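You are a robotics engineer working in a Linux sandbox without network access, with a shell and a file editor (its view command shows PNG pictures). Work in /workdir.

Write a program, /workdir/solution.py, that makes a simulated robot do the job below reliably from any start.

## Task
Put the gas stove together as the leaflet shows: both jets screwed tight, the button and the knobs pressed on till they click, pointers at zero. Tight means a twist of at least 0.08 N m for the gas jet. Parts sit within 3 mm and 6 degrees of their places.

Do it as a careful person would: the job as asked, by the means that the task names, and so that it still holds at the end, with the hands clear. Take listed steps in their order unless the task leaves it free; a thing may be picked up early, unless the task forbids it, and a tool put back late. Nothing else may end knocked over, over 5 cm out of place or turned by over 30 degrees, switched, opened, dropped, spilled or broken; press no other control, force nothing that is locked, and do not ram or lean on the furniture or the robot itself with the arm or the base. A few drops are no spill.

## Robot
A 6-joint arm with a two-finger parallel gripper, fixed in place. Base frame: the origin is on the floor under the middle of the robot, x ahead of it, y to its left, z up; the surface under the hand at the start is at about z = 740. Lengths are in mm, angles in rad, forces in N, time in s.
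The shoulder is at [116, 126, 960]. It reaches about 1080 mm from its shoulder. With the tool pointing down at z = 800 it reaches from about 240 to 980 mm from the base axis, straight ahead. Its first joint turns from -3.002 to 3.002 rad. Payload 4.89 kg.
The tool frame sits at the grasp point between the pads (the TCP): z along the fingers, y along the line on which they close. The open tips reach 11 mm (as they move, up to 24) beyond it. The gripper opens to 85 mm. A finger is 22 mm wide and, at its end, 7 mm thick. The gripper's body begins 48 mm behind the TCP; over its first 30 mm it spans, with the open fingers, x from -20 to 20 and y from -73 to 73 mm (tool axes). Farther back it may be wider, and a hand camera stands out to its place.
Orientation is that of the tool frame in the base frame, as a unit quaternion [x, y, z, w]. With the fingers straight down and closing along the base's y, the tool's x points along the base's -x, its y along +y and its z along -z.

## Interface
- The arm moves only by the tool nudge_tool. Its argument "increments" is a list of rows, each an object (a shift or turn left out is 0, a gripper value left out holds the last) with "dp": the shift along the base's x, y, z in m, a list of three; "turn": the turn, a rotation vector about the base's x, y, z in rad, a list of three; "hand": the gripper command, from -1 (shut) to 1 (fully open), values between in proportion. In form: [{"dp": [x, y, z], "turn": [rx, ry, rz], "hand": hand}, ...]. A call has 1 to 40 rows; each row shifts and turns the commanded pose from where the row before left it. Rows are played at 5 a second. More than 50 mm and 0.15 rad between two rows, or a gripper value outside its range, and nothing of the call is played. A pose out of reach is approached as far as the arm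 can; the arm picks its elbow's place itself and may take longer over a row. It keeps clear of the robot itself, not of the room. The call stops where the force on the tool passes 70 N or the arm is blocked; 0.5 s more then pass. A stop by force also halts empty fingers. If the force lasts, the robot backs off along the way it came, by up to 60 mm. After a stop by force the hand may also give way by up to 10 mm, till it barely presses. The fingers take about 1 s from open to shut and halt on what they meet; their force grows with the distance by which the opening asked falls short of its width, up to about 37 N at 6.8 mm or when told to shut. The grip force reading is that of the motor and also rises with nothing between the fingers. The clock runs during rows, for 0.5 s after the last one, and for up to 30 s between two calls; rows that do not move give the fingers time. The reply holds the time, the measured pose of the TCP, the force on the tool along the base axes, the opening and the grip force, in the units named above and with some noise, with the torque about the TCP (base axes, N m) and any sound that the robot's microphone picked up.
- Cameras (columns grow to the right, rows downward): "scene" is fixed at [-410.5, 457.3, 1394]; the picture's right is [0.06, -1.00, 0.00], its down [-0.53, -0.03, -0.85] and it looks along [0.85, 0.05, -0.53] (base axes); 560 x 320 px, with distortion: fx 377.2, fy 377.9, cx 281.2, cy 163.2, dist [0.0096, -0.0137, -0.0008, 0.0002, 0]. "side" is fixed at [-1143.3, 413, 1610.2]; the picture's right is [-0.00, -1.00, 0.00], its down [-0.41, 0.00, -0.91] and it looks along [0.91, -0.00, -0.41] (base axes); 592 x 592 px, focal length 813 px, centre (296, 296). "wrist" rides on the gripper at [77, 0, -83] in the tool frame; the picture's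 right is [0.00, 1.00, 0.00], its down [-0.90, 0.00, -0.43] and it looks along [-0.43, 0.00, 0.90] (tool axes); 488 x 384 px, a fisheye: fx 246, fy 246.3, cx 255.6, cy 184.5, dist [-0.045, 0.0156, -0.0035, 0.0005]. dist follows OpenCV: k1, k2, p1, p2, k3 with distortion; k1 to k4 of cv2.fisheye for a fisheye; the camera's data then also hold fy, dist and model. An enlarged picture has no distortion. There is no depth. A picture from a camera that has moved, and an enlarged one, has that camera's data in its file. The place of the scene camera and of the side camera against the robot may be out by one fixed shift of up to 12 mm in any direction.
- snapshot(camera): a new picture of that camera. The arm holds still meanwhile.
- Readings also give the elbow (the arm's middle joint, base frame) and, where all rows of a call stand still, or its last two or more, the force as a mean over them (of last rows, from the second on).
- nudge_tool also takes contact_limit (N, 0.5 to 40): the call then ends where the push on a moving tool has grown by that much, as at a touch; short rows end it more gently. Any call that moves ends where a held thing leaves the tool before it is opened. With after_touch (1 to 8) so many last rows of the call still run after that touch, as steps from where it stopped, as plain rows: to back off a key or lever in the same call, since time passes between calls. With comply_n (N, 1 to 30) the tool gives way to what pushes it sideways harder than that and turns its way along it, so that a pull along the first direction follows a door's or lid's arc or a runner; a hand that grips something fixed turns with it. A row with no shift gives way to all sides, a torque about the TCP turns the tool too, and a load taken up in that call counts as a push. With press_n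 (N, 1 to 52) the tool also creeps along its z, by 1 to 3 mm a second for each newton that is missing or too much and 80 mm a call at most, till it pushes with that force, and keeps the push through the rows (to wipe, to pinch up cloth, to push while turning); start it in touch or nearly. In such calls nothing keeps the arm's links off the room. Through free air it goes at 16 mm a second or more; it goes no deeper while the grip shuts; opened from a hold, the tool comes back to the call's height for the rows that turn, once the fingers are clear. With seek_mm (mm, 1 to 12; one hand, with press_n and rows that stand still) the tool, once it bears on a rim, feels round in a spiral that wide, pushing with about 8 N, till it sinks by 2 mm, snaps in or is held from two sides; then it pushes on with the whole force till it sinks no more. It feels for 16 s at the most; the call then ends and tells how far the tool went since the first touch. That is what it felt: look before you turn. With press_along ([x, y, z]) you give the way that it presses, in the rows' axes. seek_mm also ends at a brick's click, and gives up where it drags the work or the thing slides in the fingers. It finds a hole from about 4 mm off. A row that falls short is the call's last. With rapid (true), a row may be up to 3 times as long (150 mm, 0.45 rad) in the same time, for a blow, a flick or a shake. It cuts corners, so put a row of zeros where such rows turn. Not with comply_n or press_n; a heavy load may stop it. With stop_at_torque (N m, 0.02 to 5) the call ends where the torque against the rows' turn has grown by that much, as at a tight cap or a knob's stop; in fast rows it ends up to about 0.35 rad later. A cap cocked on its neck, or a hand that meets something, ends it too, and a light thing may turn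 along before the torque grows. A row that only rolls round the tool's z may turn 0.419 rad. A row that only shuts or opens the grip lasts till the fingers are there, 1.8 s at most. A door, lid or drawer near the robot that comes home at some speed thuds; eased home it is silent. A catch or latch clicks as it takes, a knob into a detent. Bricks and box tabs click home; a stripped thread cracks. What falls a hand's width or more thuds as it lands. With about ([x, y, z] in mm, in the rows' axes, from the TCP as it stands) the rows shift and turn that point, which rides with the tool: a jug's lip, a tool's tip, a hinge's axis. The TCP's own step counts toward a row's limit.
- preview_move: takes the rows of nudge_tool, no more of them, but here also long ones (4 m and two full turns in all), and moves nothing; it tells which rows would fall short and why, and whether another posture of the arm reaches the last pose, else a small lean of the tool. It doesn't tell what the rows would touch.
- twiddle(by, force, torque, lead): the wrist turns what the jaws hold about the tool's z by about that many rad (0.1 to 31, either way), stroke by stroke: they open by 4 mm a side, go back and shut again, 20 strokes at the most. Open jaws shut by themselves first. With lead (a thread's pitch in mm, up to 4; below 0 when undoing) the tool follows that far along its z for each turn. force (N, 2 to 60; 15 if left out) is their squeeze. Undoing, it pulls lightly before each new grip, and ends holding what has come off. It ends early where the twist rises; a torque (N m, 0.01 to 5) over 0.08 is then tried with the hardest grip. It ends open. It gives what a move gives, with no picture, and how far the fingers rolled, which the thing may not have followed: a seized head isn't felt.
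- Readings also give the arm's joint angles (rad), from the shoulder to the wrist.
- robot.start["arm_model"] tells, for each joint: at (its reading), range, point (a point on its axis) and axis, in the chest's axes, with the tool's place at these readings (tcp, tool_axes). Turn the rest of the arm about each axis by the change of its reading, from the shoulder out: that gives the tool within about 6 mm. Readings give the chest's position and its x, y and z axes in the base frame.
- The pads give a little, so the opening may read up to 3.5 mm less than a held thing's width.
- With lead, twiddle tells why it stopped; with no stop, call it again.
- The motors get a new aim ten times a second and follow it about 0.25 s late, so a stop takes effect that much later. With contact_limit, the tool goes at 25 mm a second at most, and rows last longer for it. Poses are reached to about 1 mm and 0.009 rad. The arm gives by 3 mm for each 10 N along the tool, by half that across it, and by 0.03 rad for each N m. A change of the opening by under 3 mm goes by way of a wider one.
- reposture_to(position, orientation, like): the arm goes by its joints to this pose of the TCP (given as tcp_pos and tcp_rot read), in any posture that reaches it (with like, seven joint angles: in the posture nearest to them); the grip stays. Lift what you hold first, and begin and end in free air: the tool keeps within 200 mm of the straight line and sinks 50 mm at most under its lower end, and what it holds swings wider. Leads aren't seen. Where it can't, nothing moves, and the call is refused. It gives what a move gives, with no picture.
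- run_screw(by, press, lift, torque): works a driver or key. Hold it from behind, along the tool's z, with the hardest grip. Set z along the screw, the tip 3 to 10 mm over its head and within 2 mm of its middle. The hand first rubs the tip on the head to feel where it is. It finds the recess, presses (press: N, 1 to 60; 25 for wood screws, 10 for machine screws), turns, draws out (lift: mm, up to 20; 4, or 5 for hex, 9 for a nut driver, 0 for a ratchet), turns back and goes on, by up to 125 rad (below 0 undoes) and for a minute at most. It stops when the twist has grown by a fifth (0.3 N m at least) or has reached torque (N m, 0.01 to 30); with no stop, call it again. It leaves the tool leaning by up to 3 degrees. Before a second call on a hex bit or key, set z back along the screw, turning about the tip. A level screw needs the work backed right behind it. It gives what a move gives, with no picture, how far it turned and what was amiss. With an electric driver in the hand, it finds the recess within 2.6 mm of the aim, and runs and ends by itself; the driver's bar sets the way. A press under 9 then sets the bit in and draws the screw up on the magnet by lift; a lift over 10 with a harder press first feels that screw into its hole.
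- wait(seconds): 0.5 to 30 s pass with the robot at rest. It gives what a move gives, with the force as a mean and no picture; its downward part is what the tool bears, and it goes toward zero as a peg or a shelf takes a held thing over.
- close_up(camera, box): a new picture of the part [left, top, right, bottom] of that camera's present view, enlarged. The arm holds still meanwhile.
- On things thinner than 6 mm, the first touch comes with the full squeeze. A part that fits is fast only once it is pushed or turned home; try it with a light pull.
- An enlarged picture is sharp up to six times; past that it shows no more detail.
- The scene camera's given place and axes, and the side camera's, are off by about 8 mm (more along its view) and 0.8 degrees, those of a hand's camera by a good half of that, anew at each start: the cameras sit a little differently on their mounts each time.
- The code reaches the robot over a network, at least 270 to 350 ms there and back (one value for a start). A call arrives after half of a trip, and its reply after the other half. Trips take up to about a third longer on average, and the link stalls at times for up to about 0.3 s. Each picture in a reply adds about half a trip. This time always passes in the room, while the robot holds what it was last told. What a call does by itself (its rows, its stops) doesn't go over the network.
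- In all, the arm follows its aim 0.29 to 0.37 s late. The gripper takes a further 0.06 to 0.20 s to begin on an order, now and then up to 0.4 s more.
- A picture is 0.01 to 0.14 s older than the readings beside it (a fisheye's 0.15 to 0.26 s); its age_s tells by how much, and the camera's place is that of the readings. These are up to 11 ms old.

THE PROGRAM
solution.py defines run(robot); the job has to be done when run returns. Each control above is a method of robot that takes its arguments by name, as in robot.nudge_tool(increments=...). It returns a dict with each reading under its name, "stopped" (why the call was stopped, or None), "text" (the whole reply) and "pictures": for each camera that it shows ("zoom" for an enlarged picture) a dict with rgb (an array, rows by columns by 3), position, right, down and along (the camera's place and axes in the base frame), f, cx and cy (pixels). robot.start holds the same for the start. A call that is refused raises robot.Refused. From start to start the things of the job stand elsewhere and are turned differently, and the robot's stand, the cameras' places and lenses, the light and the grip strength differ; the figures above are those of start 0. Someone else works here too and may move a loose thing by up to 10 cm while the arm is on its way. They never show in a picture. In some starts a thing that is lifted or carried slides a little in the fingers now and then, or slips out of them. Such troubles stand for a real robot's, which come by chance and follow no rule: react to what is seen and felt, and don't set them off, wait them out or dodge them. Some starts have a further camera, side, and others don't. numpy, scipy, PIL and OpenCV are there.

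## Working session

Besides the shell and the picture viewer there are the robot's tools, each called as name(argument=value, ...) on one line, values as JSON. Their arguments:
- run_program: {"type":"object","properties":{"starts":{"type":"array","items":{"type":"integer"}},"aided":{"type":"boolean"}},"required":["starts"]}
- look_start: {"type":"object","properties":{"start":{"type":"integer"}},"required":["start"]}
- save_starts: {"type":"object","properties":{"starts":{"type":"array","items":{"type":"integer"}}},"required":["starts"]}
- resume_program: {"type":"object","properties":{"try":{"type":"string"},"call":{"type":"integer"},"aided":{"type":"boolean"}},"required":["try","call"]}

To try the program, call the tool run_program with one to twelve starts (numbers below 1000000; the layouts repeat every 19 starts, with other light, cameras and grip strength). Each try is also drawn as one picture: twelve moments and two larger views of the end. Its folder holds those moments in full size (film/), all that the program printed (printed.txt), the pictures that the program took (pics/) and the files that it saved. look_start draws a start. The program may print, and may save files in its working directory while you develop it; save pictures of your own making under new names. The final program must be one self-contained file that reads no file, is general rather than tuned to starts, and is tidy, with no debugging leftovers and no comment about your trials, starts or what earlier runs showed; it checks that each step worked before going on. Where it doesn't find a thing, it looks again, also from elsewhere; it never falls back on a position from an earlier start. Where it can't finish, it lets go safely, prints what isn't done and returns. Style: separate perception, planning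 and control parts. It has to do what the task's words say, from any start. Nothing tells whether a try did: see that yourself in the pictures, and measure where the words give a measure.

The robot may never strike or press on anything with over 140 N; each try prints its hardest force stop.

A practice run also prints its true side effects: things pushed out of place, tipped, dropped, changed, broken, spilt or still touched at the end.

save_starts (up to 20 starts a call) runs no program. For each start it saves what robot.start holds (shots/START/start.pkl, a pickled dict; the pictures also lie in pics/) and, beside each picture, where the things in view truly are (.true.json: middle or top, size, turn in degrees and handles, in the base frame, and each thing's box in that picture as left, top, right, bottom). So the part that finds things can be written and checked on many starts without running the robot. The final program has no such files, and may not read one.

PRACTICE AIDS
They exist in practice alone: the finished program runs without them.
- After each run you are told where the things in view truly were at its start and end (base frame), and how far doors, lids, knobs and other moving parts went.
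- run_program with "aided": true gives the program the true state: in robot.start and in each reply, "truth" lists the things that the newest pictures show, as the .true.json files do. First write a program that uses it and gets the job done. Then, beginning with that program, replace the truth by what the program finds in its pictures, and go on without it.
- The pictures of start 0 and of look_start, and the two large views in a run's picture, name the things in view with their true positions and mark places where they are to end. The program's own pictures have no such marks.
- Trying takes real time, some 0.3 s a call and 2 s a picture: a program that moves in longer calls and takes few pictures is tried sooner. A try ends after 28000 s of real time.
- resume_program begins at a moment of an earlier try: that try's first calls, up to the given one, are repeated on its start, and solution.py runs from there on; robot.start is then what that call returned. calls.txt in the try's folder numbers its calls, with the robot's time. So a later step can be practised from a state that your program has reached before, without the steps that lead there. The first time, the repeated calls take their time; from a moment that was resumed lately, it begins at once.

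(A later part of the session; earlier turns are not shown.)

```bash
cd /workdir; cat src/p3_view.py src/p4_find.py src/p4b_fallen.py
```

```text
# ======================================================================================
# Perception
# ======================================================================================

def blur(image, sigma):
    return cv2.GaussianBlur(image, (0, 0), sigma)


def sample(image, pixels):
    pixels = pixels.astype(np.float32)
    return cv2.remap(image, pixels[..., 0], pixels[..., 1], cv2.INTER_LINEAR)


def edge_field(rgb, sigma=0.8):
    """For each pixel the edge's doubled angle as a vector, of length 1 for any clear edge."""
    soft = blur(np.sqrt(rgb + 8), sigma)
    dx, dy = (cv2.Sobel(soft, cv2.CV_32F, a, 1 - a) / 8 for a in (1, 0))
    xx, yy, xy = (cv2.transform(a * b, np.ones((1, 3))) for a, b in ((dx, dx), (dy, dy), (dx, dy)))
    strength = xx + yy + 0.03
    return cv2.merge([(xx - yy) / strength, 2 * xy / strength])


def doubled(normals):
    x, y = normals[..., 0], normals[..., 1]
    return np.stack([x * x - y * y, 2 * x * y], -1)


class View:
    """A picture and its camera. error and bias correct the place that the camera is given."""

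    def __init__(self, picture, error=np.eye(4), bias=np.zeros(3)):
        self.picture = picture
        self.pose = shift(*(picture["position"] - bias))
        axes = np.array([picture[name] for name in ("right", "down", "along")]).T
        self.pose[:3, :3] = Rotation.from_matrix(axes).as_matrix()
        self.pose = self.pose @ error
        self.place = self.pose[:3, 3]
        self.focal = np.array([picture["f"], picture.get("fy", picture["f"])])
        self.centre = np.array([picture["cx"], picture["cy"]])
        self.size = np.array(picture["rgb"].shape[1::-1])

    @property
    def rgb(self):
        return self.picture["rgb"].astype(np.float32)

    def slopes(self, points):
        local = (np.asarray(points, float) - self.place) @ self.pose[:3, :3]
        return local[..., :2] / np.maximum(local[..., 2:], 1e-3)

    def bend(self, radius):
        """How far from the centre the lens puts a ray of that slope."""
        model, k = self.picture.get("model"), self.picture.get("dist")
        if model == "fisheye":
            angle = np.arctan(radius)
            return angle * np.polyval([*k[::-1], 1], angle ** 2)
        if model == "radial":
            return radius * np.polyval([k[4], k[1], k[0], 1], np.minimum(radius, 1.5) ** 2)
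        return radius

    def project(self, points):
        slopes = self.slopes(points)
        radius = np.linalg.norm(slopes, axis=-1, keepdims=True) + 1e-9
        return slopes * self.bend(radius) / radius * self.focal + self.centre

    def rays(self, pixels):
        flat = (pixels - self.centre) / self.focal
        radii = np.tan(np.linspace(0, 1.5, 600))
        radius = np.interp(np.linalg.norm(flat, axis=-1, keepdims=True), self.bend(radii), radii)
        return unit(np.c_[unit(flat) * radius, np.ones(len(flat))]) @ self.pose[:3, :3].T

    def inside(self, pixels, margin=3):
        return ((pixels > margin) & (pixels < self.size - 1 - margin)).all(-1)

    def scale(self, point):
        """Pixels for each mm at that point."""
        return self.focal[0] / ((point - self.place) @ self.pose[:3, 2])


class EdgeFit:
    """Lays a shape on the edges that one or more views show."""

    def __init__(self, shape, views):
        self.shape, self.views = shape, views
        self.images = [blur(np.sqrt(view.rgb + 8), 0.7) for view in views]
        self.fields = [edge_field(view.rgb, 1.0) for view in views]

    def visible(self, pose, view):
        """The shape's points that face the camera, their pixels and the edges' normals there."""
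        shape = moved(self.shape, pose)
        towards = unit(view.place - shape[:, :3])
        first, second = ((towards * shape[:, k:k + 3]).sum(1) for k in (6, 9))
        seen = np.where(shape[:, 12] > 0, first * second < 0, np.maximum(first, second) > 0.12)
        pixels = view.project(shape[:, :3])
        seen &= view.inside(pixels, 6)
        along = unit(view.project(shape[seen, :3] + 0.1 * shape[seen, 3:6]) - pixels[seen])
        return self.shape[seen, :3], pixels[seen], along[:, ::-1] * [1, -1]

    def marks(self, pose):
        """How well the views bear out each visible point of the shape's edges."""
        marks = [0.0]
        for view, field in zip(self.views, self.fields):
            _, pixels, normals = self.visible(pose, view)
            if len(pixels):
                marks.extend((sample(field, pixels[None])[0] * doubled(normals)).sum(1))
        return np.array(marks)

    def quality(self, pose):
        return self.marks(pose).mean()

    def search(self, poses, shifts, softness):
        """The best of the poses, each tried with all shifts (in base axes)."""
        fields = [blur(field, softness * view.scale(poses[0][:3, 3]))
                  for view, field in zip(self.views, self.fields)]
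        best = -np.inf, poses[0]
        for pose in poses:
            marks, count = np.zeros(len(shifts)), 1
            for view, field in zip(self.views, fields):
                points, pixels, normals = self.visible(pose, view)
                if len(points):
                    points = apply(pose, points)
                    slope = np.stack([view.project(points + axis) - pixels for axis in np.eye(3)])
                    found = sample(field, pixels + np.tensordot(shifts, slope, 1))
                    marks += (found * doubled(normals)).sum((1, 2))
                    count += len(points)
            if marks.max() / count > best[0]:
                best = marks.max() / count, shift(*shifts[marks.argmax()]) @ pose
        return best[1]

    def nearest_edges(self, image, pixels, normals, reach):
        """How far along its normal each pixel has an edge, and how clear that is."""
        steps = np.arange(-reach - 1, reach + 1.1, 0.5)
        profile = sample(image, pixels[:, None] + steps[:, None] * normals[:, None])
        strength = np.linalg.norm(profile[:, 2:] - profile[:, :-2], axis=-1)
        left, middle, right = strength[:, :-2], strength[:, 1:-1], strength[:, 2:]
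        steps = steps[2:-2]
        worth = np.sqrt(middle) * np.exp(-(steps / reach) ** 2) * (middle >= np.maximum(left, right))
        at = np.arange(len(pixels)), worth.argmax(1)
        between = (right[at] - left[at]) / (4 * middle[at] - 2 * left[at] - 2 * right[at] + 1e-6)
        clear = (worth[at] > 0) * middle[at] ** 2 / (middle[at] ** 2 + 0.06)
        return steps[at[1]] + 0.5 * np.clip(between, -1, 1), clear

    def refine(self, pose, axes, free, reach=1.2):
        """Moves the pose onto the edges. free numbers the shifts (0-2) and turns (3-5) allowed in axes."""
        def step(pose, change):
            whole = np.zeros(6)
            whole[list(free)] = change
            frame = axes.copy()
            frame[:3, 3] = apply(pose, self.shape[:, :3].mean(0))
            return frame @ shift(*whole[:3]) @ turn(*whole[3:] / 20) @ inverse(frame) @ pose

        for width in reach * np.array([1, 1, 0.7, 0.7, 0.5, 0.5, 0.4]):
            rows, gaps, weights = [], [], []
            for view, image in zip(self.views, self.images):
                points, pixels, normals = self.visible(pose, view)
                if len(points) < 5:
                    continue
                scale = view.scale(pose[:3, 3])
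                span = max(2.0, width * scale)
                gap, clear = self.nearest_edges(image, pixels, normals, span)
                rows.append(np.stack([((view.project(apply(step(pose, change), points)) - pixels)
                                       * normals).sum(1) * 100 for change in np.eye(len(free)) / 100], 1))
                gaps.append(gap)
                weights.append(clear / (1 + (3 * gap / span) ** 2))
            if not rows:
                break
            rows, gaps, weights = np.vstack(rows), np.hstack(gaps), np.hstack(weights)
            normal = rows.T @ (rows * weights[:, None]) + np.eye(len(free))
            pose = step(pose, np.linalg.solve(normal, rows.T @ (gaps * weights)))
        return pose


def lattice(span, step, *axes):
    """Shifts within span along each of the axes."""
    steps = np.arange(-span, span + step / 2, step)
    return np.array(list(product(steps, repeat=len(axes)))) @ np.array(axes, float)


def ramp(values, low, high):
    return np.clip((values - low) / (high - low), 0, 1)


def colour(rgb, name):
    """How well each pixel has that colour, from 0 to 1."""
    red, green, blue = rgb[..., 0], rgb[..., 1], rgb[..., 2]
    if name == "blue":
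        return ramp((blue - red) / (blue + 5), 0.25, 0.45)
    if name == "red":
        return ramp((red - np.maximum(green, blue)) / (red + 10), 0.3, 0.45)
    if name == "yellow":
        return ramp((np.minimum(red, 1.3 * green) - blue) / (red + 10), 0.2, 0.45)
    grey = 1 - ramp(np.ptp(rgb, axis=-1) / (rgb.max(-1) + 10), 0.2, 0.4)
    if name == "dark":
        light = rgb.mean(-1)
        return grey * (1 - ramp(light / np.percentile(light, 65), 0.45, 0.85))
    return grey


def correlate(image, kernel):
    return cv2.filter2D(image, -1, kernel.astype(np.float32), borderType=cv2.BORDER_CONSTANT)


class Plan:
    """A level grid of 2 * half mm round a frame, onto which views are laid as seen from above."""

    def __init__(self, frame, half, step):
        self.frame, self.step = frame, step
        self.count = 8 * np.ceil(np.array(half) / (4 * step)).astype(int)

    def local(self, columns, rows):
        return (np.stack([columns, rows], -1) - (self.count - 1) / 2) * self.step

    def point(self, columns, rows, height=0.0):
        flat = self.local(columns, rows)
        return apply(self.frame, np.concatenate([flat, 0 * flat[..., :1] + height], -1))

    def points(self):
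        return self.point(*np.meshgrid(*map(np.arange, self.count)))

    def offsets(self, span):
        """The x and y of a kernel's cells."""
        cells = int(span / self.step)
        return np.stack(np.meshgrid(*[np.arange(-cells, cells + 1) * self.step] * 2), -1)

    def lay(self, view, height=0.0):
        """The view's colours at that height, and how well it shows each cell."""
        points = self.point(*np.meshgrid(*[np.arange(1.5, n, 4) for n in self.count]), height)
        pixels = view.project(points)
        across, down = np.moveaxis(view.slopes(points), -1, 0)
        past_fingers = (down < 0.12) | ((abs(across) < 0.25) & (down < 0.5))
        towards = view.place - points
        weight = (view.inside(pixels, 8) & past_fingers & (np.hypot(across, down) < 1.4)) \
            * (view.focal[0] * towards[..., 2] / (towards ** 2).sum(-1)) ** 2
        size = tuple(map(int, self.count))
        return sample(view.rgb, cv2.resize(pixels, size)), cv2.resize(weight.astype(np.float32), size)

    def merge(self, views, height=0.0):
        """The mean colours and edge field of the views at that height."""
        colours, edges, weights = (np.zeros((*self.count[::-1], n), np.float32) for n in (3, 2, 1))
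        for view in views:
            rgb, weight = self.lay(view, height)
            x, y, width, length = cv2.boundingRect((weight > 0).astype(np.uint8))
            if width:
                shown = np.s_[y:y + length, x:x + width]
                rgb, weight = rgb[shown], weight[shown][..., None]
                colours[shown] += rgb * weight
                edges[shown] += edge_field(rgb, 0.6) * weight
                weights[shown] += weight
        return colours / (weights + 1e-3), edges / (weights + 1e-3)

    def best_oblong(self, image, half, flank, yaws):
        """For each cell, how well the image shows an oblong there and nothing beside it, and its yaw."""
        offsets = self.offsets(np.hypot(*half) + flank)
        best, best_yaw = np.full(image.shape, -1.0), np.zeros(image.shape)
        for yaw in yaws:
            beyond = (abs(offsets @ turn(z=yaw)[:2, :2]) - half).max(-1)
            within, beside = beyond < 0, (beyond > flank / 4) & (beyond < flank)
            marks = correlate(image, within / within.sum() - 0.6 * beside / beside.sum())
            best_yaw[marks > best] = yaw
            best = np.maximum(best, marks)
        return best, best_yaw

    def peaks(self, marks, spacing, count):
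        """The best cells of a map, each with its mark, place and index."""
        marks, found = marks.astype(np.float32), []
        for _ in range(count):
            row, column = np.unravel_index(marks.argmax(), marks.shape)
            found.append((marks[row, column], self.point(column, row), (row, column)))
            cv2.circle(marks, (int(column), int(row)), int(spacing / self.step), -9, -1)
        return found


# ---------------------------------------------------------------- the stove and the camera's mount

def spot_stove(view, plan):
    """The mark and rough pose of the blue top's middle; its front and back are not told apart."""
    points = plan.points()
    pixels = view.project(points)
    blue = colour(sample(view.rgb, pixels), "blue") * view.inside(pixels)
    marks, yaws = plan.best_oblong(blue, STOVE_HALF, 30, np.radians(np.arange(0, 180, 3)))
    mark, place, cell = plan.peaks(marks, 1, 1)[0]
    return mark, shift(*place) @ turn(z=yaw_of(plan.frame) + yaws[cell])


def find_specks(view, frame):
    """Where the view shows the enamel's white specks on the level of that frame."""
    plan = Plan(frame, (200, 130), 0.5)
    rgb, weight = plan.lay(view)
    soft = blur(rgb, 2)
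    enamel = ((soft[..., 2] - soft[..., 0] > 0.18 * soft[..., 2] + 3) & (weight > 0)).astype(np.uint8)
    enamel = cv2.erode(cv2.morphologyEx(enamel, cv2.MORPH_CLOSE, np.ones((7, 7))), np.ones((13, 13)),
                       borderValue=0) > 0
    if not enamel.any():
        return np.zeros((0, 3))
    light = rgb[..., 0] + rgb[..., 1]
    spot = blur(light, 1.1) - blur(light, 2.8)
    least = max(4, 7.5 * np.median(abs(spot[enamel])))
    y, x = np.nonzero((spot == cv2.dilate(spot, np.ones((7, 7)))) & (spot > least) & enamel)
    top = 4 * spot[y, x] + 1e-6
    left, right, above, below = spot[y, x - 1], spot[y, x + 1], spot[y - 1, x], spot[y + 1, x]
    return plan.point(x + (right - left) / (top - 2 * left - 2 * right),
                      y + (below - above) / (top - 2 * above - 2 * below))


def pair_up(first, second, reach, tolerance):
    """Indices of the points that agree on the likeliest shift between two sets."""
    shifts = (first[:, None, :2] - second[None, :, :2]).reshape(-1, 2)
    shifts = shifts[np.hypot(*shifts.T) < reach]
    if len(shifts) == 0:
        return np.zeros((2, 0), int)
    votes = cKDTree(shifts).query_ball_point(shifts, tolerance, return_length=True)
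    gaps, partners = cKDTree(second[:, :2]).query(first[:, :2] - shifts[votes.argmax()])
    return np.array([np.nonzero(gaps < tolerance)[0], partners[gaps < tolerance]])


def fit_mount(pictures, tools):
    """The camera's stated pose on the hand, and by how much its stated places differ from the readings."""
    cameras = [View(picture).pose for picture in pictures]
< truncated lines 320-465 >
        return marks + 0.6 * darker * correlate(colour(rgb, "grey"), top)
    return marks + 0.6 * correlate(colour(rgb, name), top if name == "grey" else top - around)


def notch_on_top(views, pose):
    """Above 0 if the views show a gap in the upper edge of the bar at that pose, below 0 if in the lower."""
    total = 0.0
    for view in views:
        x, y, z = unit(apply(inverse(pose), view.place) - 86.5 * UP)
        spots = [[(along + k, 0, height) for k in (-1, 0, 1)] for height in (92.5, 80.5) for along in (0, -11, 11)]
        pixels = view.project(apply(pose, spots))
        if view.inside(pixels).all() and abs(y) > max(0.25, 1.3 * abs(x)):
            light = np.log(sample(view.rgb, pixels).mean((1, 2)) + 5).reshape(2, 3)
            gaps = light[:, 0] - light[:, 1:].mean(1)
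            total += (gaps[0] - gaps[1]) * view.scale(pose[:3, 3]) ** 2
    return total


def fit_standing(kind, views, guess, span, turns=None):
    """The pose of a part that stands upright near the guess, and the fit's quality."""
    if turns is None:
        turns = np.arange(-4, 5) if kind in BARS else {JET: range(0, 60, 5), KNOB: range(0, 180, 5)}.get(kind, [0])
    fit = EdgeFit(kind.shape, views)
    along = guess[:3, 0] * (2.5 if kind in BARS else 1)
    pose = fit.search([guess @ turn(z=yaw) for yaw in np.radians(turns)], lattice(span, 0.8, along, guess[:3, 1]), 0.4)
    pose = fit.refine(pose, np.eye(4), (0, 1, 5) if len(turns) > 1 else (0, 1))
    if kind is KNOB:
        ends = [[(0, side * (BLADE + k), 26) for k in range(-3, 4)] for side in (-1, 1)]
        white = sum(sample(view.rgb, view.project(apply(pose, ends)))[..., 1].mean(1) for view in views)
        pose = pose @ turn(z=np.pi * (white[1] > white[0]))
    return pose, fit.quality(pose)


def best_views(views, point, count):
    """The views that show that point largest and clear of the fingers."""
    showing = [view for view in views if view.inside(view.project(point), 12) and view.slopes(point)[1] < 0.12]
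    return sorted(showing, key=lambda view: np.linalg.norm(view.place - point) / view.focal[0])[:count]


def find_bars(views, table, is_free, grey):
    """Marks and parts for the bars that may stand in the wooden racks."""
    plan = Plan(table @ shift(-50), (430, 700), 3)
    black = 1 - ramp(plan.merge(views, BAR_IN_RACK + 90)[0].mean(-1) / grey.mean(), 0.35, 0.7)
    wood = cv2.blur(colour(plan.merge(views, 25)[0] * grey.mean() / grey, "yellow"), (17, 17))
    marks, yaws = plan.best_oblong(black, np.array([74, 4]), 16, np.radians(np.arange(0, 180, 3)))
    found = []
    for mark, place, cell in plan.peaks(marks * (wood > 0.2) * is_free(plan.points()), 25, 10):
        guess = shift(*place + BAR_IN_RACK * UP) @ turn(z=yaw_of(table) + yaws[cell])
        if mark > 0.2 and all(gap_to(part, place) > 12 for _, part in found):
            near = best_views(views, place + 90 * UP, 4)
            pose, quality = fit_standing(LOWER_BAR, near, guess, 12)
            if quality > 0.35:
                found.append((1.5 + quality, Part(BARS[int(notch_on_top(near, pose) < 0)], pose)))
    return found


def gap_to(part, point):
    """How far a point lies beside a part, seen from above."""
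    along, across, _ = apply(inverse(part.pose), point)
    return np.hypot(max(0, abs(along) - part.kind.half_length), across) - part.kind.radius


def find_parts(views, table, is_free, wanted, known):
    """The loose parts that stand on the table; those that were known and have not moved stay the same.

    wanted lists their kinds, and is_free tells where they may be.
    """
    plan = Plan(table @ shift(-50), (430, 700), 1.5)
    free = is_free(plan.points())
    rgb = plan.merge(views)[0]
    grey = np.median(rgb[free & (rgb[..., 0] > 0)], axis=0)
    found = find_bars(views, table, is_free, grey) if set(wanted) & set(BARS) else []
    for height in sorted({kind.face[0] for kind in wanted if kind.face}):
        rgb, field = plan.merge(views, height)
        for kind in {kind for kind in wanted if kind.face and kind.face[0] == height}:
            marks = round_marks(plan, kind, rgb * grey.mean() / grey, field) * free
            found += [(mark, Part(kind, shift(*place))) for mark, place, _ in plan.peaks(marks, 15, 5) if mark > 0.75]
    found += [(mark + 2, old) for (mark, part), old in product(found, known)
              if old.kind in (part.kind, LOOKALIKE.get(part.kind)) and np.linalg.norm(part.middle - old.middle) < 7]
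    parts, left = [], list(wanted)
    for _, part in sorted(found, key=lambda entry: -entry[0]):
        kind = part.kind if part.kind in left else LOOKALIKE.get(part.kind)
        apart = [min(gap_to(other, part.pose[:3, 3]), gap_to(part, other.pose[:3, 3])) for other in parts]
        if kind in left and min(apart, default=99) > 12:
            left.remove(kind)
            parts.append(part if kind is part.kind else Part(kind, part.pose))
    return parts


def fit_held(kind, view, tool, expected):
    """The pose of the part in the fingers, given the pose expected there, and the fit's quality."""
    by_leg = abs(expected[1, 0]) > 0.7 and kind in BARS
    if kind in BARS and not by_leg:
        return fit_held_beam(kind, view, tool, expected)
    fit = EdgeFit(SOLIDS[kind].shape if by_leg else kind.shape, [view])
    expected, grip = tool @ expected, tool @ shift(z=18)
    if kind is DISH or by_leg:
        rolls = np.arange(-0.1, 0.11, 0.02) if by_leg else np.arange(-0.4, 0.41, 0.04)
        swings = [turn(roll, pitch) for roll in rolls for pitch in np.arange(-0.2, 0.21, 0.025 if by_leg else 0.05)]
        pose = fit.search([grip @ swing @ inverse(grip) @ expected for swing in swings],
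                          lattice(8 if by_leg else 4, 1, tool[:3, 0], tool[:3, 2]), 0.8)
        pose = fit.refine(fit.refine(pose, tool, range(5 + by_leg), 2.5), tool, range(5 + by_leg))
        return inverse(tool) @ pose, fit.quality(pose)
    still = fit.refine(expected, tool, (0, 1))
    slid = fit.search([grip @ turn(y=pitch) @ inverse(grip) @ still for pitch in np.arange(-0.4, 0.41, 0.04)],
                      lattice(9, 0.6, tool[:3, 0], tool[:3, 2]), 0.3)
    slid = fit.refine(slid, tool, (0, 1, 2, 4))
    pose = slid if fit.quality(slid) > fit.quality(still) + 0.08 else still
    return inverse(tool) @ pose, fit.quality(pose)


def fit_held_beam(kind, view, tool, expected):
    """The same for a bar held by its beam. That shows edge-on, so only its two ends tell how it has slid."""
    shape, grip = SOLIDS[kind].shape, tool @ shift(z=18)
    sides, ends = EdgeFit(kind.shape, [view]), EdgeFit(shape[(abs(shape[:, 4]) > 0.9) & (abs(shape[:, 0]) > 70)], [view])
    aside = sides.refine(tool @ expected, tool, (1,))
    light = blur(np.log(view.rgb.max(-1) + 10), 0.8)

    def mark(slide):
        pose = grip @ slide @ inverse(grip) @ aside
        _, pixels, normals = ends.visible(pose, view)
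        if len(pixels) == 0:
            return 0
        normals *= np.sign(((pixels - view.project(apply(pose, 87 * UP))) * normals).sum(1))[:, None]
        outer, *inner = sample(light, pixels + np.r_[1.5, -np.arange(1.5, 13)][:, None, None] * normals)
        step = np.minimum(outer - np.max(inner, 0), 0.6) + 0.3 * (outer - inner[0])
        return step.sum() - 4 * abs(slide[0, 2]) - 0.03 * abs(slide[2, 3])

    slide = max((shift(z=down) @ turn(y=pitch) for down in np.arange(-1, 11, 0.5)
                 for pitch in np.arange(-0.16, 0.16, 0.004)), key=mark)
    return shift(z=18) @ slide @ shift(z=-18) @ expected, sides.quality(grip @ slide @ inverse(grip) @ aside)


def fit_lean(view, home):
    """How far the beam of a bar that stands in its sockets leans aside (in base axes), and the fit's quality."""
    fit = EdgeFit(LOWER_BAR.shape, [view])
    pose = fit.search([home @ turn(x=lean) for lean in np.arange(-0.13, 0.131, 0.004)], np.zeros((1, 3)), 0.3)
    return apply(pose, 86.5 * UP) - apply(home, 86.5 * UP), fit.quality(pose)


def fit_seated(kind, views, home):
    """The pose of a part that stands in or over its home, and the fit's quality."""
    fit = EdgeFit(kind.shape, views)
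    turns = np.radians(range(0, 60, 5)) if kind is JET else [0]
    pose = fit.search([home @ turn(z=yaw) for yaw in turns], np.arange(-2, kind.lead + 2, 0.3)[:, None] * UP, 0.5)
    pose = fit.refine(pose, np.eye(4), (0, 1) if len(views) == 1 else range(6), 2.5 if kind in BARS else 1.2)
    return pose, fit.quality(pose)


# ---------------------------------------------------------------- parts that have fallen

class SolidFit(EdgeFit):
    """Lays a part on the views' edges whichever way it is turned."""

    def __init__(self, kind, views):
        self.kind, self.solid = kind, SOLIDS[kind]
        super().__init__(self.solid.shape, views)
        self.core = (self.shape[:, :3] - 2 * unit(self.shape[:, 6:9] + self.shape[:, 9:12]))[::5]
        self.section = np.zeros((200, 240), np.uint8)
        if self.solid.profile:
            cv2.fillPoly(self.section, [np.int32(4 * np.array(self.solid.profile) + (0, 8))], 1)
            self.section = cv2.erode(self.section, np.ones((5, 5)))

    def visible(self, pose, view):
        points, pixels, normals = super().visible(pose, view)
        towards = unit(apply(inverse(pose), view.place) - points)
        x, y, z = np.moveaxis(points[:, None] + np.geomspace(1.5, 40, 12)[:, None] * towards[:, None], -1, 0)
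        seen = ~self.section[np.int32(4 * z + 8).clip(0, 199), np.int32(4 * np.hypot(x, y)).clip(0, 239)].any(1)
        return points[seen], pixels[seen], normals[seen]

    def attitudes(self, step=np.pi / 12):
        """All ways in which the part can be turned about its middle."""
        spins = np.arange(0, self.solid.period or step, step * (2 if self.kind is KNOB else 1))
        return [turn(z=yaw) @ turn(y=tilt) @ turn(z=spin) @ shift(z=-self.kind.height / 2)
                for tilt in np.arange(0, np.pi + step / 2, step) for spin in spins
                for yaw in np.linspace(0, 2 * np.pi, 1 + int(2 * np.pi * abs(np.sin(tilt)) / step), endpoint=False)]

    def rough_poses(self, spot, places, grain):
        """For each attitude the best of the places (near spot) for the part's middle, the likeliest first."""
        half = int(0.75 * self.kind.size / grain)
        layers = []
        for view in self.views:
            factor = 1 / (grain * view.scale(spot))
            small = cv2.resize(view.rgb, None, fx=factor, fy=factor, interpolation=cv2.INTER_AREA)
            match = colour(small, self.solid.colour)
            image = np.dstack([edge_field(small), match - 0.7 * blur(match, self.kind.radius / grain + 3)])
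            columns, rows = np.int32((view.project(places) + 0.5) * factor).clip(0, len(small) - 1).T
            layers.append((view, factor, np.pad(image, [(half, half), (half, half), (0, 0)]), (rows, columns)))
        found = []
        for attitude in self.attitudes():
            pose, marks, count = shift(*spot) @ attitude, 0.0, 0
            for view, factor, image, cells in layers:
                _, pixels, normals = self.visible(pose, view)
                spots = np.r_[pixels, view.project(apply(pose, self.core))] - view.project(spot)
                values = block_diag(doubled(normals), np.full((len(self.core), 1), len(pixels) / len(self.core)))
                kernel = np.zeros((2 * half + 1, 2 * half + 1, 3), np.float32)
                np.add.at(kernel, tuple(np.int32(spots * factor + half + 0.5).clip(0, 2 * half).T[::-1]), values)
                marks = marks + cv2.matchTemplate(image, kernel, cv2.TM_CCORR)[cells]
                count += len(pixels)
            found.append((marks.max() / (count + 1), shift(*places[marks.argmax()]) @ attitude))
        return [pose for _, pose in sorted(found, key=lambda entry: -entry[0])]

    def settle(self, pose, grain):
        for reach in (2.5 * grain, 1.2 * grain, 1.0):
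            pose = self.refine(pose, np.eye(4), range(6), reach)
        return pose


def hide(mask, plan, camera, blocks):
    """Clears those cells of a plan's mask that the blocks cover as seen from the camera."""
    camera = apply(inverse(plan.frame), camera)
    for x, y, yaw, half_x, half_y, radius, top in blocks:
        corners = (oblong(2 * half_x, 2 * half_y)[:, None] + polygon(radius + 4, 12)).reshape(-1, 2)
        corners = apply(inverse(plan.frame) @ shift(x, y, top) @ turn(z=yaw), np.c_[corners, 0 * corners[:, 0]])
        if corners[0, 2] > -10:
            cast = camera + (corners - camera) * camera[2] / (camera[2] - corners[0, 2])
            cells = np.r_[corners, cast][:, :2] / plan.step + (plan.count - 1) / 2
            cv2.fillConvexPoly(mask, cv2.convexHull(np.int32(cells.round())), 0)


def oddness(views, blocks, plan, kind):
    """How much each cell of the plan stands out from the ground in the colour of that kind."""
    total, weights = np.zeros((2, *plan.count[::-1]), np.float32)
    name = SOLIDS[kind].colour
    for view in views:
        rgb, weight = plan.lay(view)
        usual = cv2.medianBlur(rgb.astype(np.uint8), 61).astype(np.float32)
        odd = ramp(abs(np.log((rgb + 8) / (usual + 8))).max(-1), 0.1, 0.4)
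        match = colour(rgb, "grey") * (rgb[..., 2] < usual[..., 2]) if name == "dark" else colour(rgb, name)
        hide(weight, plan, view.place, blocks)
        total += weight * odd * match
        weights += weight
    return total / (weights + 0.05)


def find_odd_spots(now, before, plan, ground, kind):
    """Marks and places on the ground (a mask of the plan) where a part of that kind may newly lie.

    now and before each hold views and the blocks of what is known to stand in them.
    """
    odd = oddness(*now, plan, kind) - 0.8 * cv2.dilate(oddness(*before, plan, kind), np.ones((3, 3)))
    radius = np.linalg.norm(plan.offsets(kind.size), axis=-1) / (kind.size / 2)
    area = (24 if kind in BARS else 0.6 * kind.span) * kind.span / plan.step ** 2
    marks = correlate(np.maximum(odd, 0) * ground, np.clip(1.3 - radius ** 2, 0, 1) / area)
    return [(mark, place) for mark, place, _ in plan.peaks(marks, kind.span / 2 + 20, 4)]


def grain_of(kind):
    """The coarseness with which a part of that kind is searched for."""
    return np.clip(kind.size / 28, 1, 5)


def fit_fallen(kind, views, places, guess, is_vacant):
    """The pose of a part that lies anyhow with its middle at one of the places, and the fit's quality.

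    guess is a likely pose; is_vacant tells whether points are free of known things.
    """
    fit, grain = SolidFit(kind, views), grain_of(kind)
    poses = [fit.settle(pose, grain) for pose in [guess, *fit.rough_poses(places.mean(0), places, grain)[:20]]]
    poses = [pose for pose in poses if is_vacant(apply(pose, fit.core)).mean() > 0.3]
    if not poses:
        return guess, 0.0
    pose = max(poses, key=lambda pose: (fit.marks(pose) - 0.25).sum())
    if kind is TUBE and pose[2, 2] < 0:
        pose = pose @ shift(z=kind.height) @ DOWN
    return pose, fit.quality(pose)
```

```bash
cd /workdir; sed -n 135,295p src/p4_find.py
```

```text
    votes = cKDTree(shifts).query_ball_point(shifts, tolerance, return_length=True)
    gaps, partners = cKDTree(second[:, :2]).query(first[:, :2] - shifts[votes.argmax()])
    return np.array([np.nonzero(gaps < tolerance)[0], partners[gaps < tolerance]])


def fit_mount(pictures, tools):
    """The camera's stated pose on the hand, and by how much its stated places differ from the readings."""
    cameras = [View(picture).pose for picture in pictures]
    rows = np.vstack([np.c_[tool[:3, :3], np.eye(3)] for tool in tools] + [np.eye(6)[3:] * 0.05])
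    gaps = np.hstack([camera[:3, 3] - tool[:3, 3] for camera, tool in zip(cameras, tools)] + [np.zeros(3)])
    solution = np.linalg.lstsq(rows, gaps, rcond=None)[0]
    mount = shift(*solution[:3])
    turns = [tool[:3, :3].T @ camera[:3, :3] for camera, tool in zip(cameras, tools)]
    mount[:3, :3] = Rotation.from_matrix(turns).mean().as_matrix()
    return mount, solution[3:]


def calibrate(views, frame):
    """The error of the camera's mount that makes all views agree on the specks.

    Gives that error, the specks' places and how far the views still disagree (None if too few agree).
    """
    rays = [apply(inverse(view.pose), find_specks(view, frame)) for view in views]

    def land(guess):
        cameras = [view.pose @ shift(*guess[:3]) @ turn(*guess[3:6]) for view in views]
        turned = [ray @ camera[:3, :3].T for ray, camera in zip(rays, cameras)]
        return [camera[:3, 3] + ray * (guess[6] - camera[2, 3]) / ray[:, 2:]
                for ray, camera in zip(turned, cameras)]

    def match(guess, reach, tolerance):
        specks = land(guess)
        found = [(a, b, *pair_up(specks[a], specks[b], reach, tolerance))
                 for a, b in combinations(range(len(views)), 2)]
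        return [pairs for pairs in found if len(pairs[2]) > 15]

    def misfit(guess, matches):
        specks = land(guess)
        return np.vstack([specks[a][i] - specks[b][j] for a, b, i, j in matches])[:, :2].ravel()

    guesses = [np.r_[0, 0, depth, 0, 0, 0, frame[2, 3]] for depth in (0, -12, 12, -24, 24)]
    guess = max(guesses, key=lambda guess: sum(len(pairs[2]) for pairs in match(guess, 25, 1.2)))
    for reach, tolerance in ((25, 1.2), (6, 0.9), (2, 0.7)):
        matches = match(guess, reach, tolerance)
        if len(matches) < len(views):
            return None
        guess = least_squares(misfit, guess, args=(matches,), loss="soft_l1", f_scale=0.3, x_scale="jac").x
    specks = np.vstack(land(guess))
    groups = cKDTree(specks).query_ball_point(specks, 0.8)
    specks = np.array([specks[group].mean(0) for k, group in enumerate(groups) if k == min(group)])
    return shift(*guess[:3]) @ turn(*guess[3:6]), specks, misfit(guess, matches).std()


def fit_stove(views, middle):
    """The bare stove's exact pose from the rough pose of its middle, and the fit's quality."""
    fit = EdgeFit(STOVE_SHAPE, views[:1])
    poses = [middle @ turn(z=half + yaw) @ inverse(STOVE_MIDDLE)
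             for half in (0, np.pi) for yaw in np.radians(np.arange(-5, 5.1, 1))]
    pose = fit.search(poses, lattice(24, 1.5, *np.eye(3)[:2]), 1.0)
    fit = EdgeFit(STOVE_SHAPE, views)
    pose = fit.refine(fit.refine(pose, np.eye(4), (0, 1, 5), 2.5), np.eye(4), (0, 1, 5))
    return pose, fit.quality(pose)


def follow_stove(view, stove, specks, reach):
    """The stove's pose within reach of the given one, by its specks (known in its frame), or None."""
    seen = apply(inverse(stove), find_specks(view, stove @ STOVE_MIDDLE))
    tries = [pair_up(apply(turn(z=yaw), seen), specks, reach, 0.8) for yaw in np.arange(-reach, reach + 1, 2) / 250]
    i, j = max(tries, key=lambda pairs: pairs.shape[1])
    if len(i) < max(13, len(seen) / 6):
        return None
    if np.linalg.norm((specks[j] - seen[i]).mean(0)) < 0.5 and np.std(specks[j] - seen[i]) < 0.4:
        return stove
    change = least_squares(lambda c: (apply(shift(*c[:2]) @ turn(z=c[2]), specks[j]) - seen[i]).ravel(),
                           np.zeros(3), loss="soft_l1").x
    return stove @ shift(*change[:2]) @ turn(z=change[2])


# ---------------------------------------------------------------- the table and what stands on it

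def find_leaflet(views, table):
    """The leaflet's frame (on its foot line, y towards its back), half width and run per rise, or None."""
    sift = cv2.SIFT_create(700)
    marks = []
    for view in views:
        keys, codes = sift.detectAndCompute(cv2.cvtColor(view.picture["rgb"], cv2.COLOR_RGB2GRAY), None)
        if len(keys) > 5:
            marks.append((view.place, view.rays(np.array([key.pt for key in keys])), codes))
    cloud = [np.zeros((0, 3))]
    for (a, rays_a, codes_a), (b, rays_b, codes_b) in combinations(marks, 2):
        pairs = [(best.queryIdx, best.trainIdx) for best, second in cv2.BFMatcher().knnMatch(codes_a, codes_b, 2)
                 if best.distance < 0.8 * second.distance]
        if pairs and np.linalg.norm(b - a) > 100:
            first, second = rays_a[[i for i, _ in pairs]], rays_b[[j for _, j in pairs]]
            normal = np.cross(first, second)
            depth = (np.cross(b - a, second) * normal).sum(1) / ((normal ** 2).sum(1) + 1e-9)
            meet = (abs(unit(normal) @ (b - a)) < 4) & (depth > 200) & (depth < 900)
            cloud.append((a + first * depth[:, None])[meet])
    cloud = apply(inverse(table), np.vstack(cloud))
    cloud = cloud[(cloud[:, 2] > 15) & (cloud[:, 2] < 330) & (np.hypot(*cloud[:, :2].T) < 480)]
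    if len(cloud) < 30:
        return None
    best = np.zeros(len(cloud), bool)
    for a, b, c in cloud[np.random.default_rng(0).integers(len(cloud), size=(3000, 3))]:
        normal = unit(np.cross(b - a, c - a))
        near = abs((cloud - a) @ normal) < 4
        if 0.15 < abs(normal[2]) < 0.75 and near.sum() > best.sum():
            best = near
    if best.sum() < 25:
        return None
    sheet = cloud[best]
    middle = sheet.mean(0)
    normal = np.linalg.svd(sheet - middle, full_matrices=False)[2][2]
    normal *= np.sign(normal[2])
    run = normal[2] / np.hypot(*normal[:2])
    frame = shift(*middle[:2]) @ turn(z=np.arctan2(normal[0], -normal[1])) @ shift(y=-run * middle[2])
    low, high = np.percentile(apply(inverse(frame), sheet)[:, 0], (1, 99))
    return table @ frame @ shift((low + high) / 2), (high - low) / 2 + 25, run


def find_rims(views, table):
    """The table's left, right and near edge, each as outward normal and its distance from the origin."""
    plan = Plan(table, (720, 720), 3)
    field = plan.merge(views)[1]
    cells = plan.local(*np.meshgrid(*map(np.arange, plan.count)))

    def strongest(yaw):
        normal = outward(np.array(yaw))[:2]
        out, beside = cells @ normal, cells @ [-normal[1], normal[0]]
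        band = (out > 230) & (out < 700) & (abs(beside) < 270)
        marks = np.bincount((out[band] / 3).astype(int), field[band] @ doubled(normal)) / 180
        return marks.max(), yaw, 3 * marks.argmax() + 1.5

    sides = np.pi * np.array([0.5, 1, 1.5])
    rims = max(([strongest(yaw + side) for side in sides] for yaw in np.radians(np.arange(-35, 35, 0.7))),
               key=lambda rims: sum(rim[0] for rim in rims))
    normals = [table[:3, :3] @ outward(np.array(yaw)) for _, yaw, _ in rims]
    return [(normal, normal @ table[:3, 3] + (distance if mark > 0.2 else 700))
            for normal, (mark, _, distance) in zip(normals, rims)]


def round_marks(plan, kind, rgb, field):
    """For each cell, how much the top of a round part of that kind seems to lie there."""
    _, inner, name = kind.face
    offsets = plan.offsets(kind.radius + 12)
    radius = np.linalg.norm(offsets, axis=-1)
    rims = sum(np.exp(-(radius - r) ** 2 / 2) / r for r in (kind.radius - 0.3, inner) if r)
    kernel = doubled(unit(offsets)) * (rims / rims.sum())[..., None]
    marks = sum(correlate(field[..., k].copy(), kernel[..., k]) for k in range(2))
    top = (radius < kind.radius - 1) & (radius >= inner)
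    around = (radius > kind.radius + 6) & (radius < kind.radius + 12)
    top, around = top / top.sum(), around / around.sum()
    if name == "dark":
        darker = ramp(correlate(np.log(rgb.mean(-1) + 5), around - top), 0.05, 0.45)
        return marks + 0.6 * darker * correlate(colour(rgb, "grey"), top)
    return marks + 0.6 * correlate(colour(rgb, name), top if name == "grey" else top - around)


def notch_on_top(views, pose):
    """Above 0 if the views show a gap in the upper edge of the bar at that pose, below 0 if in the lower."""
    total = 0.0
```

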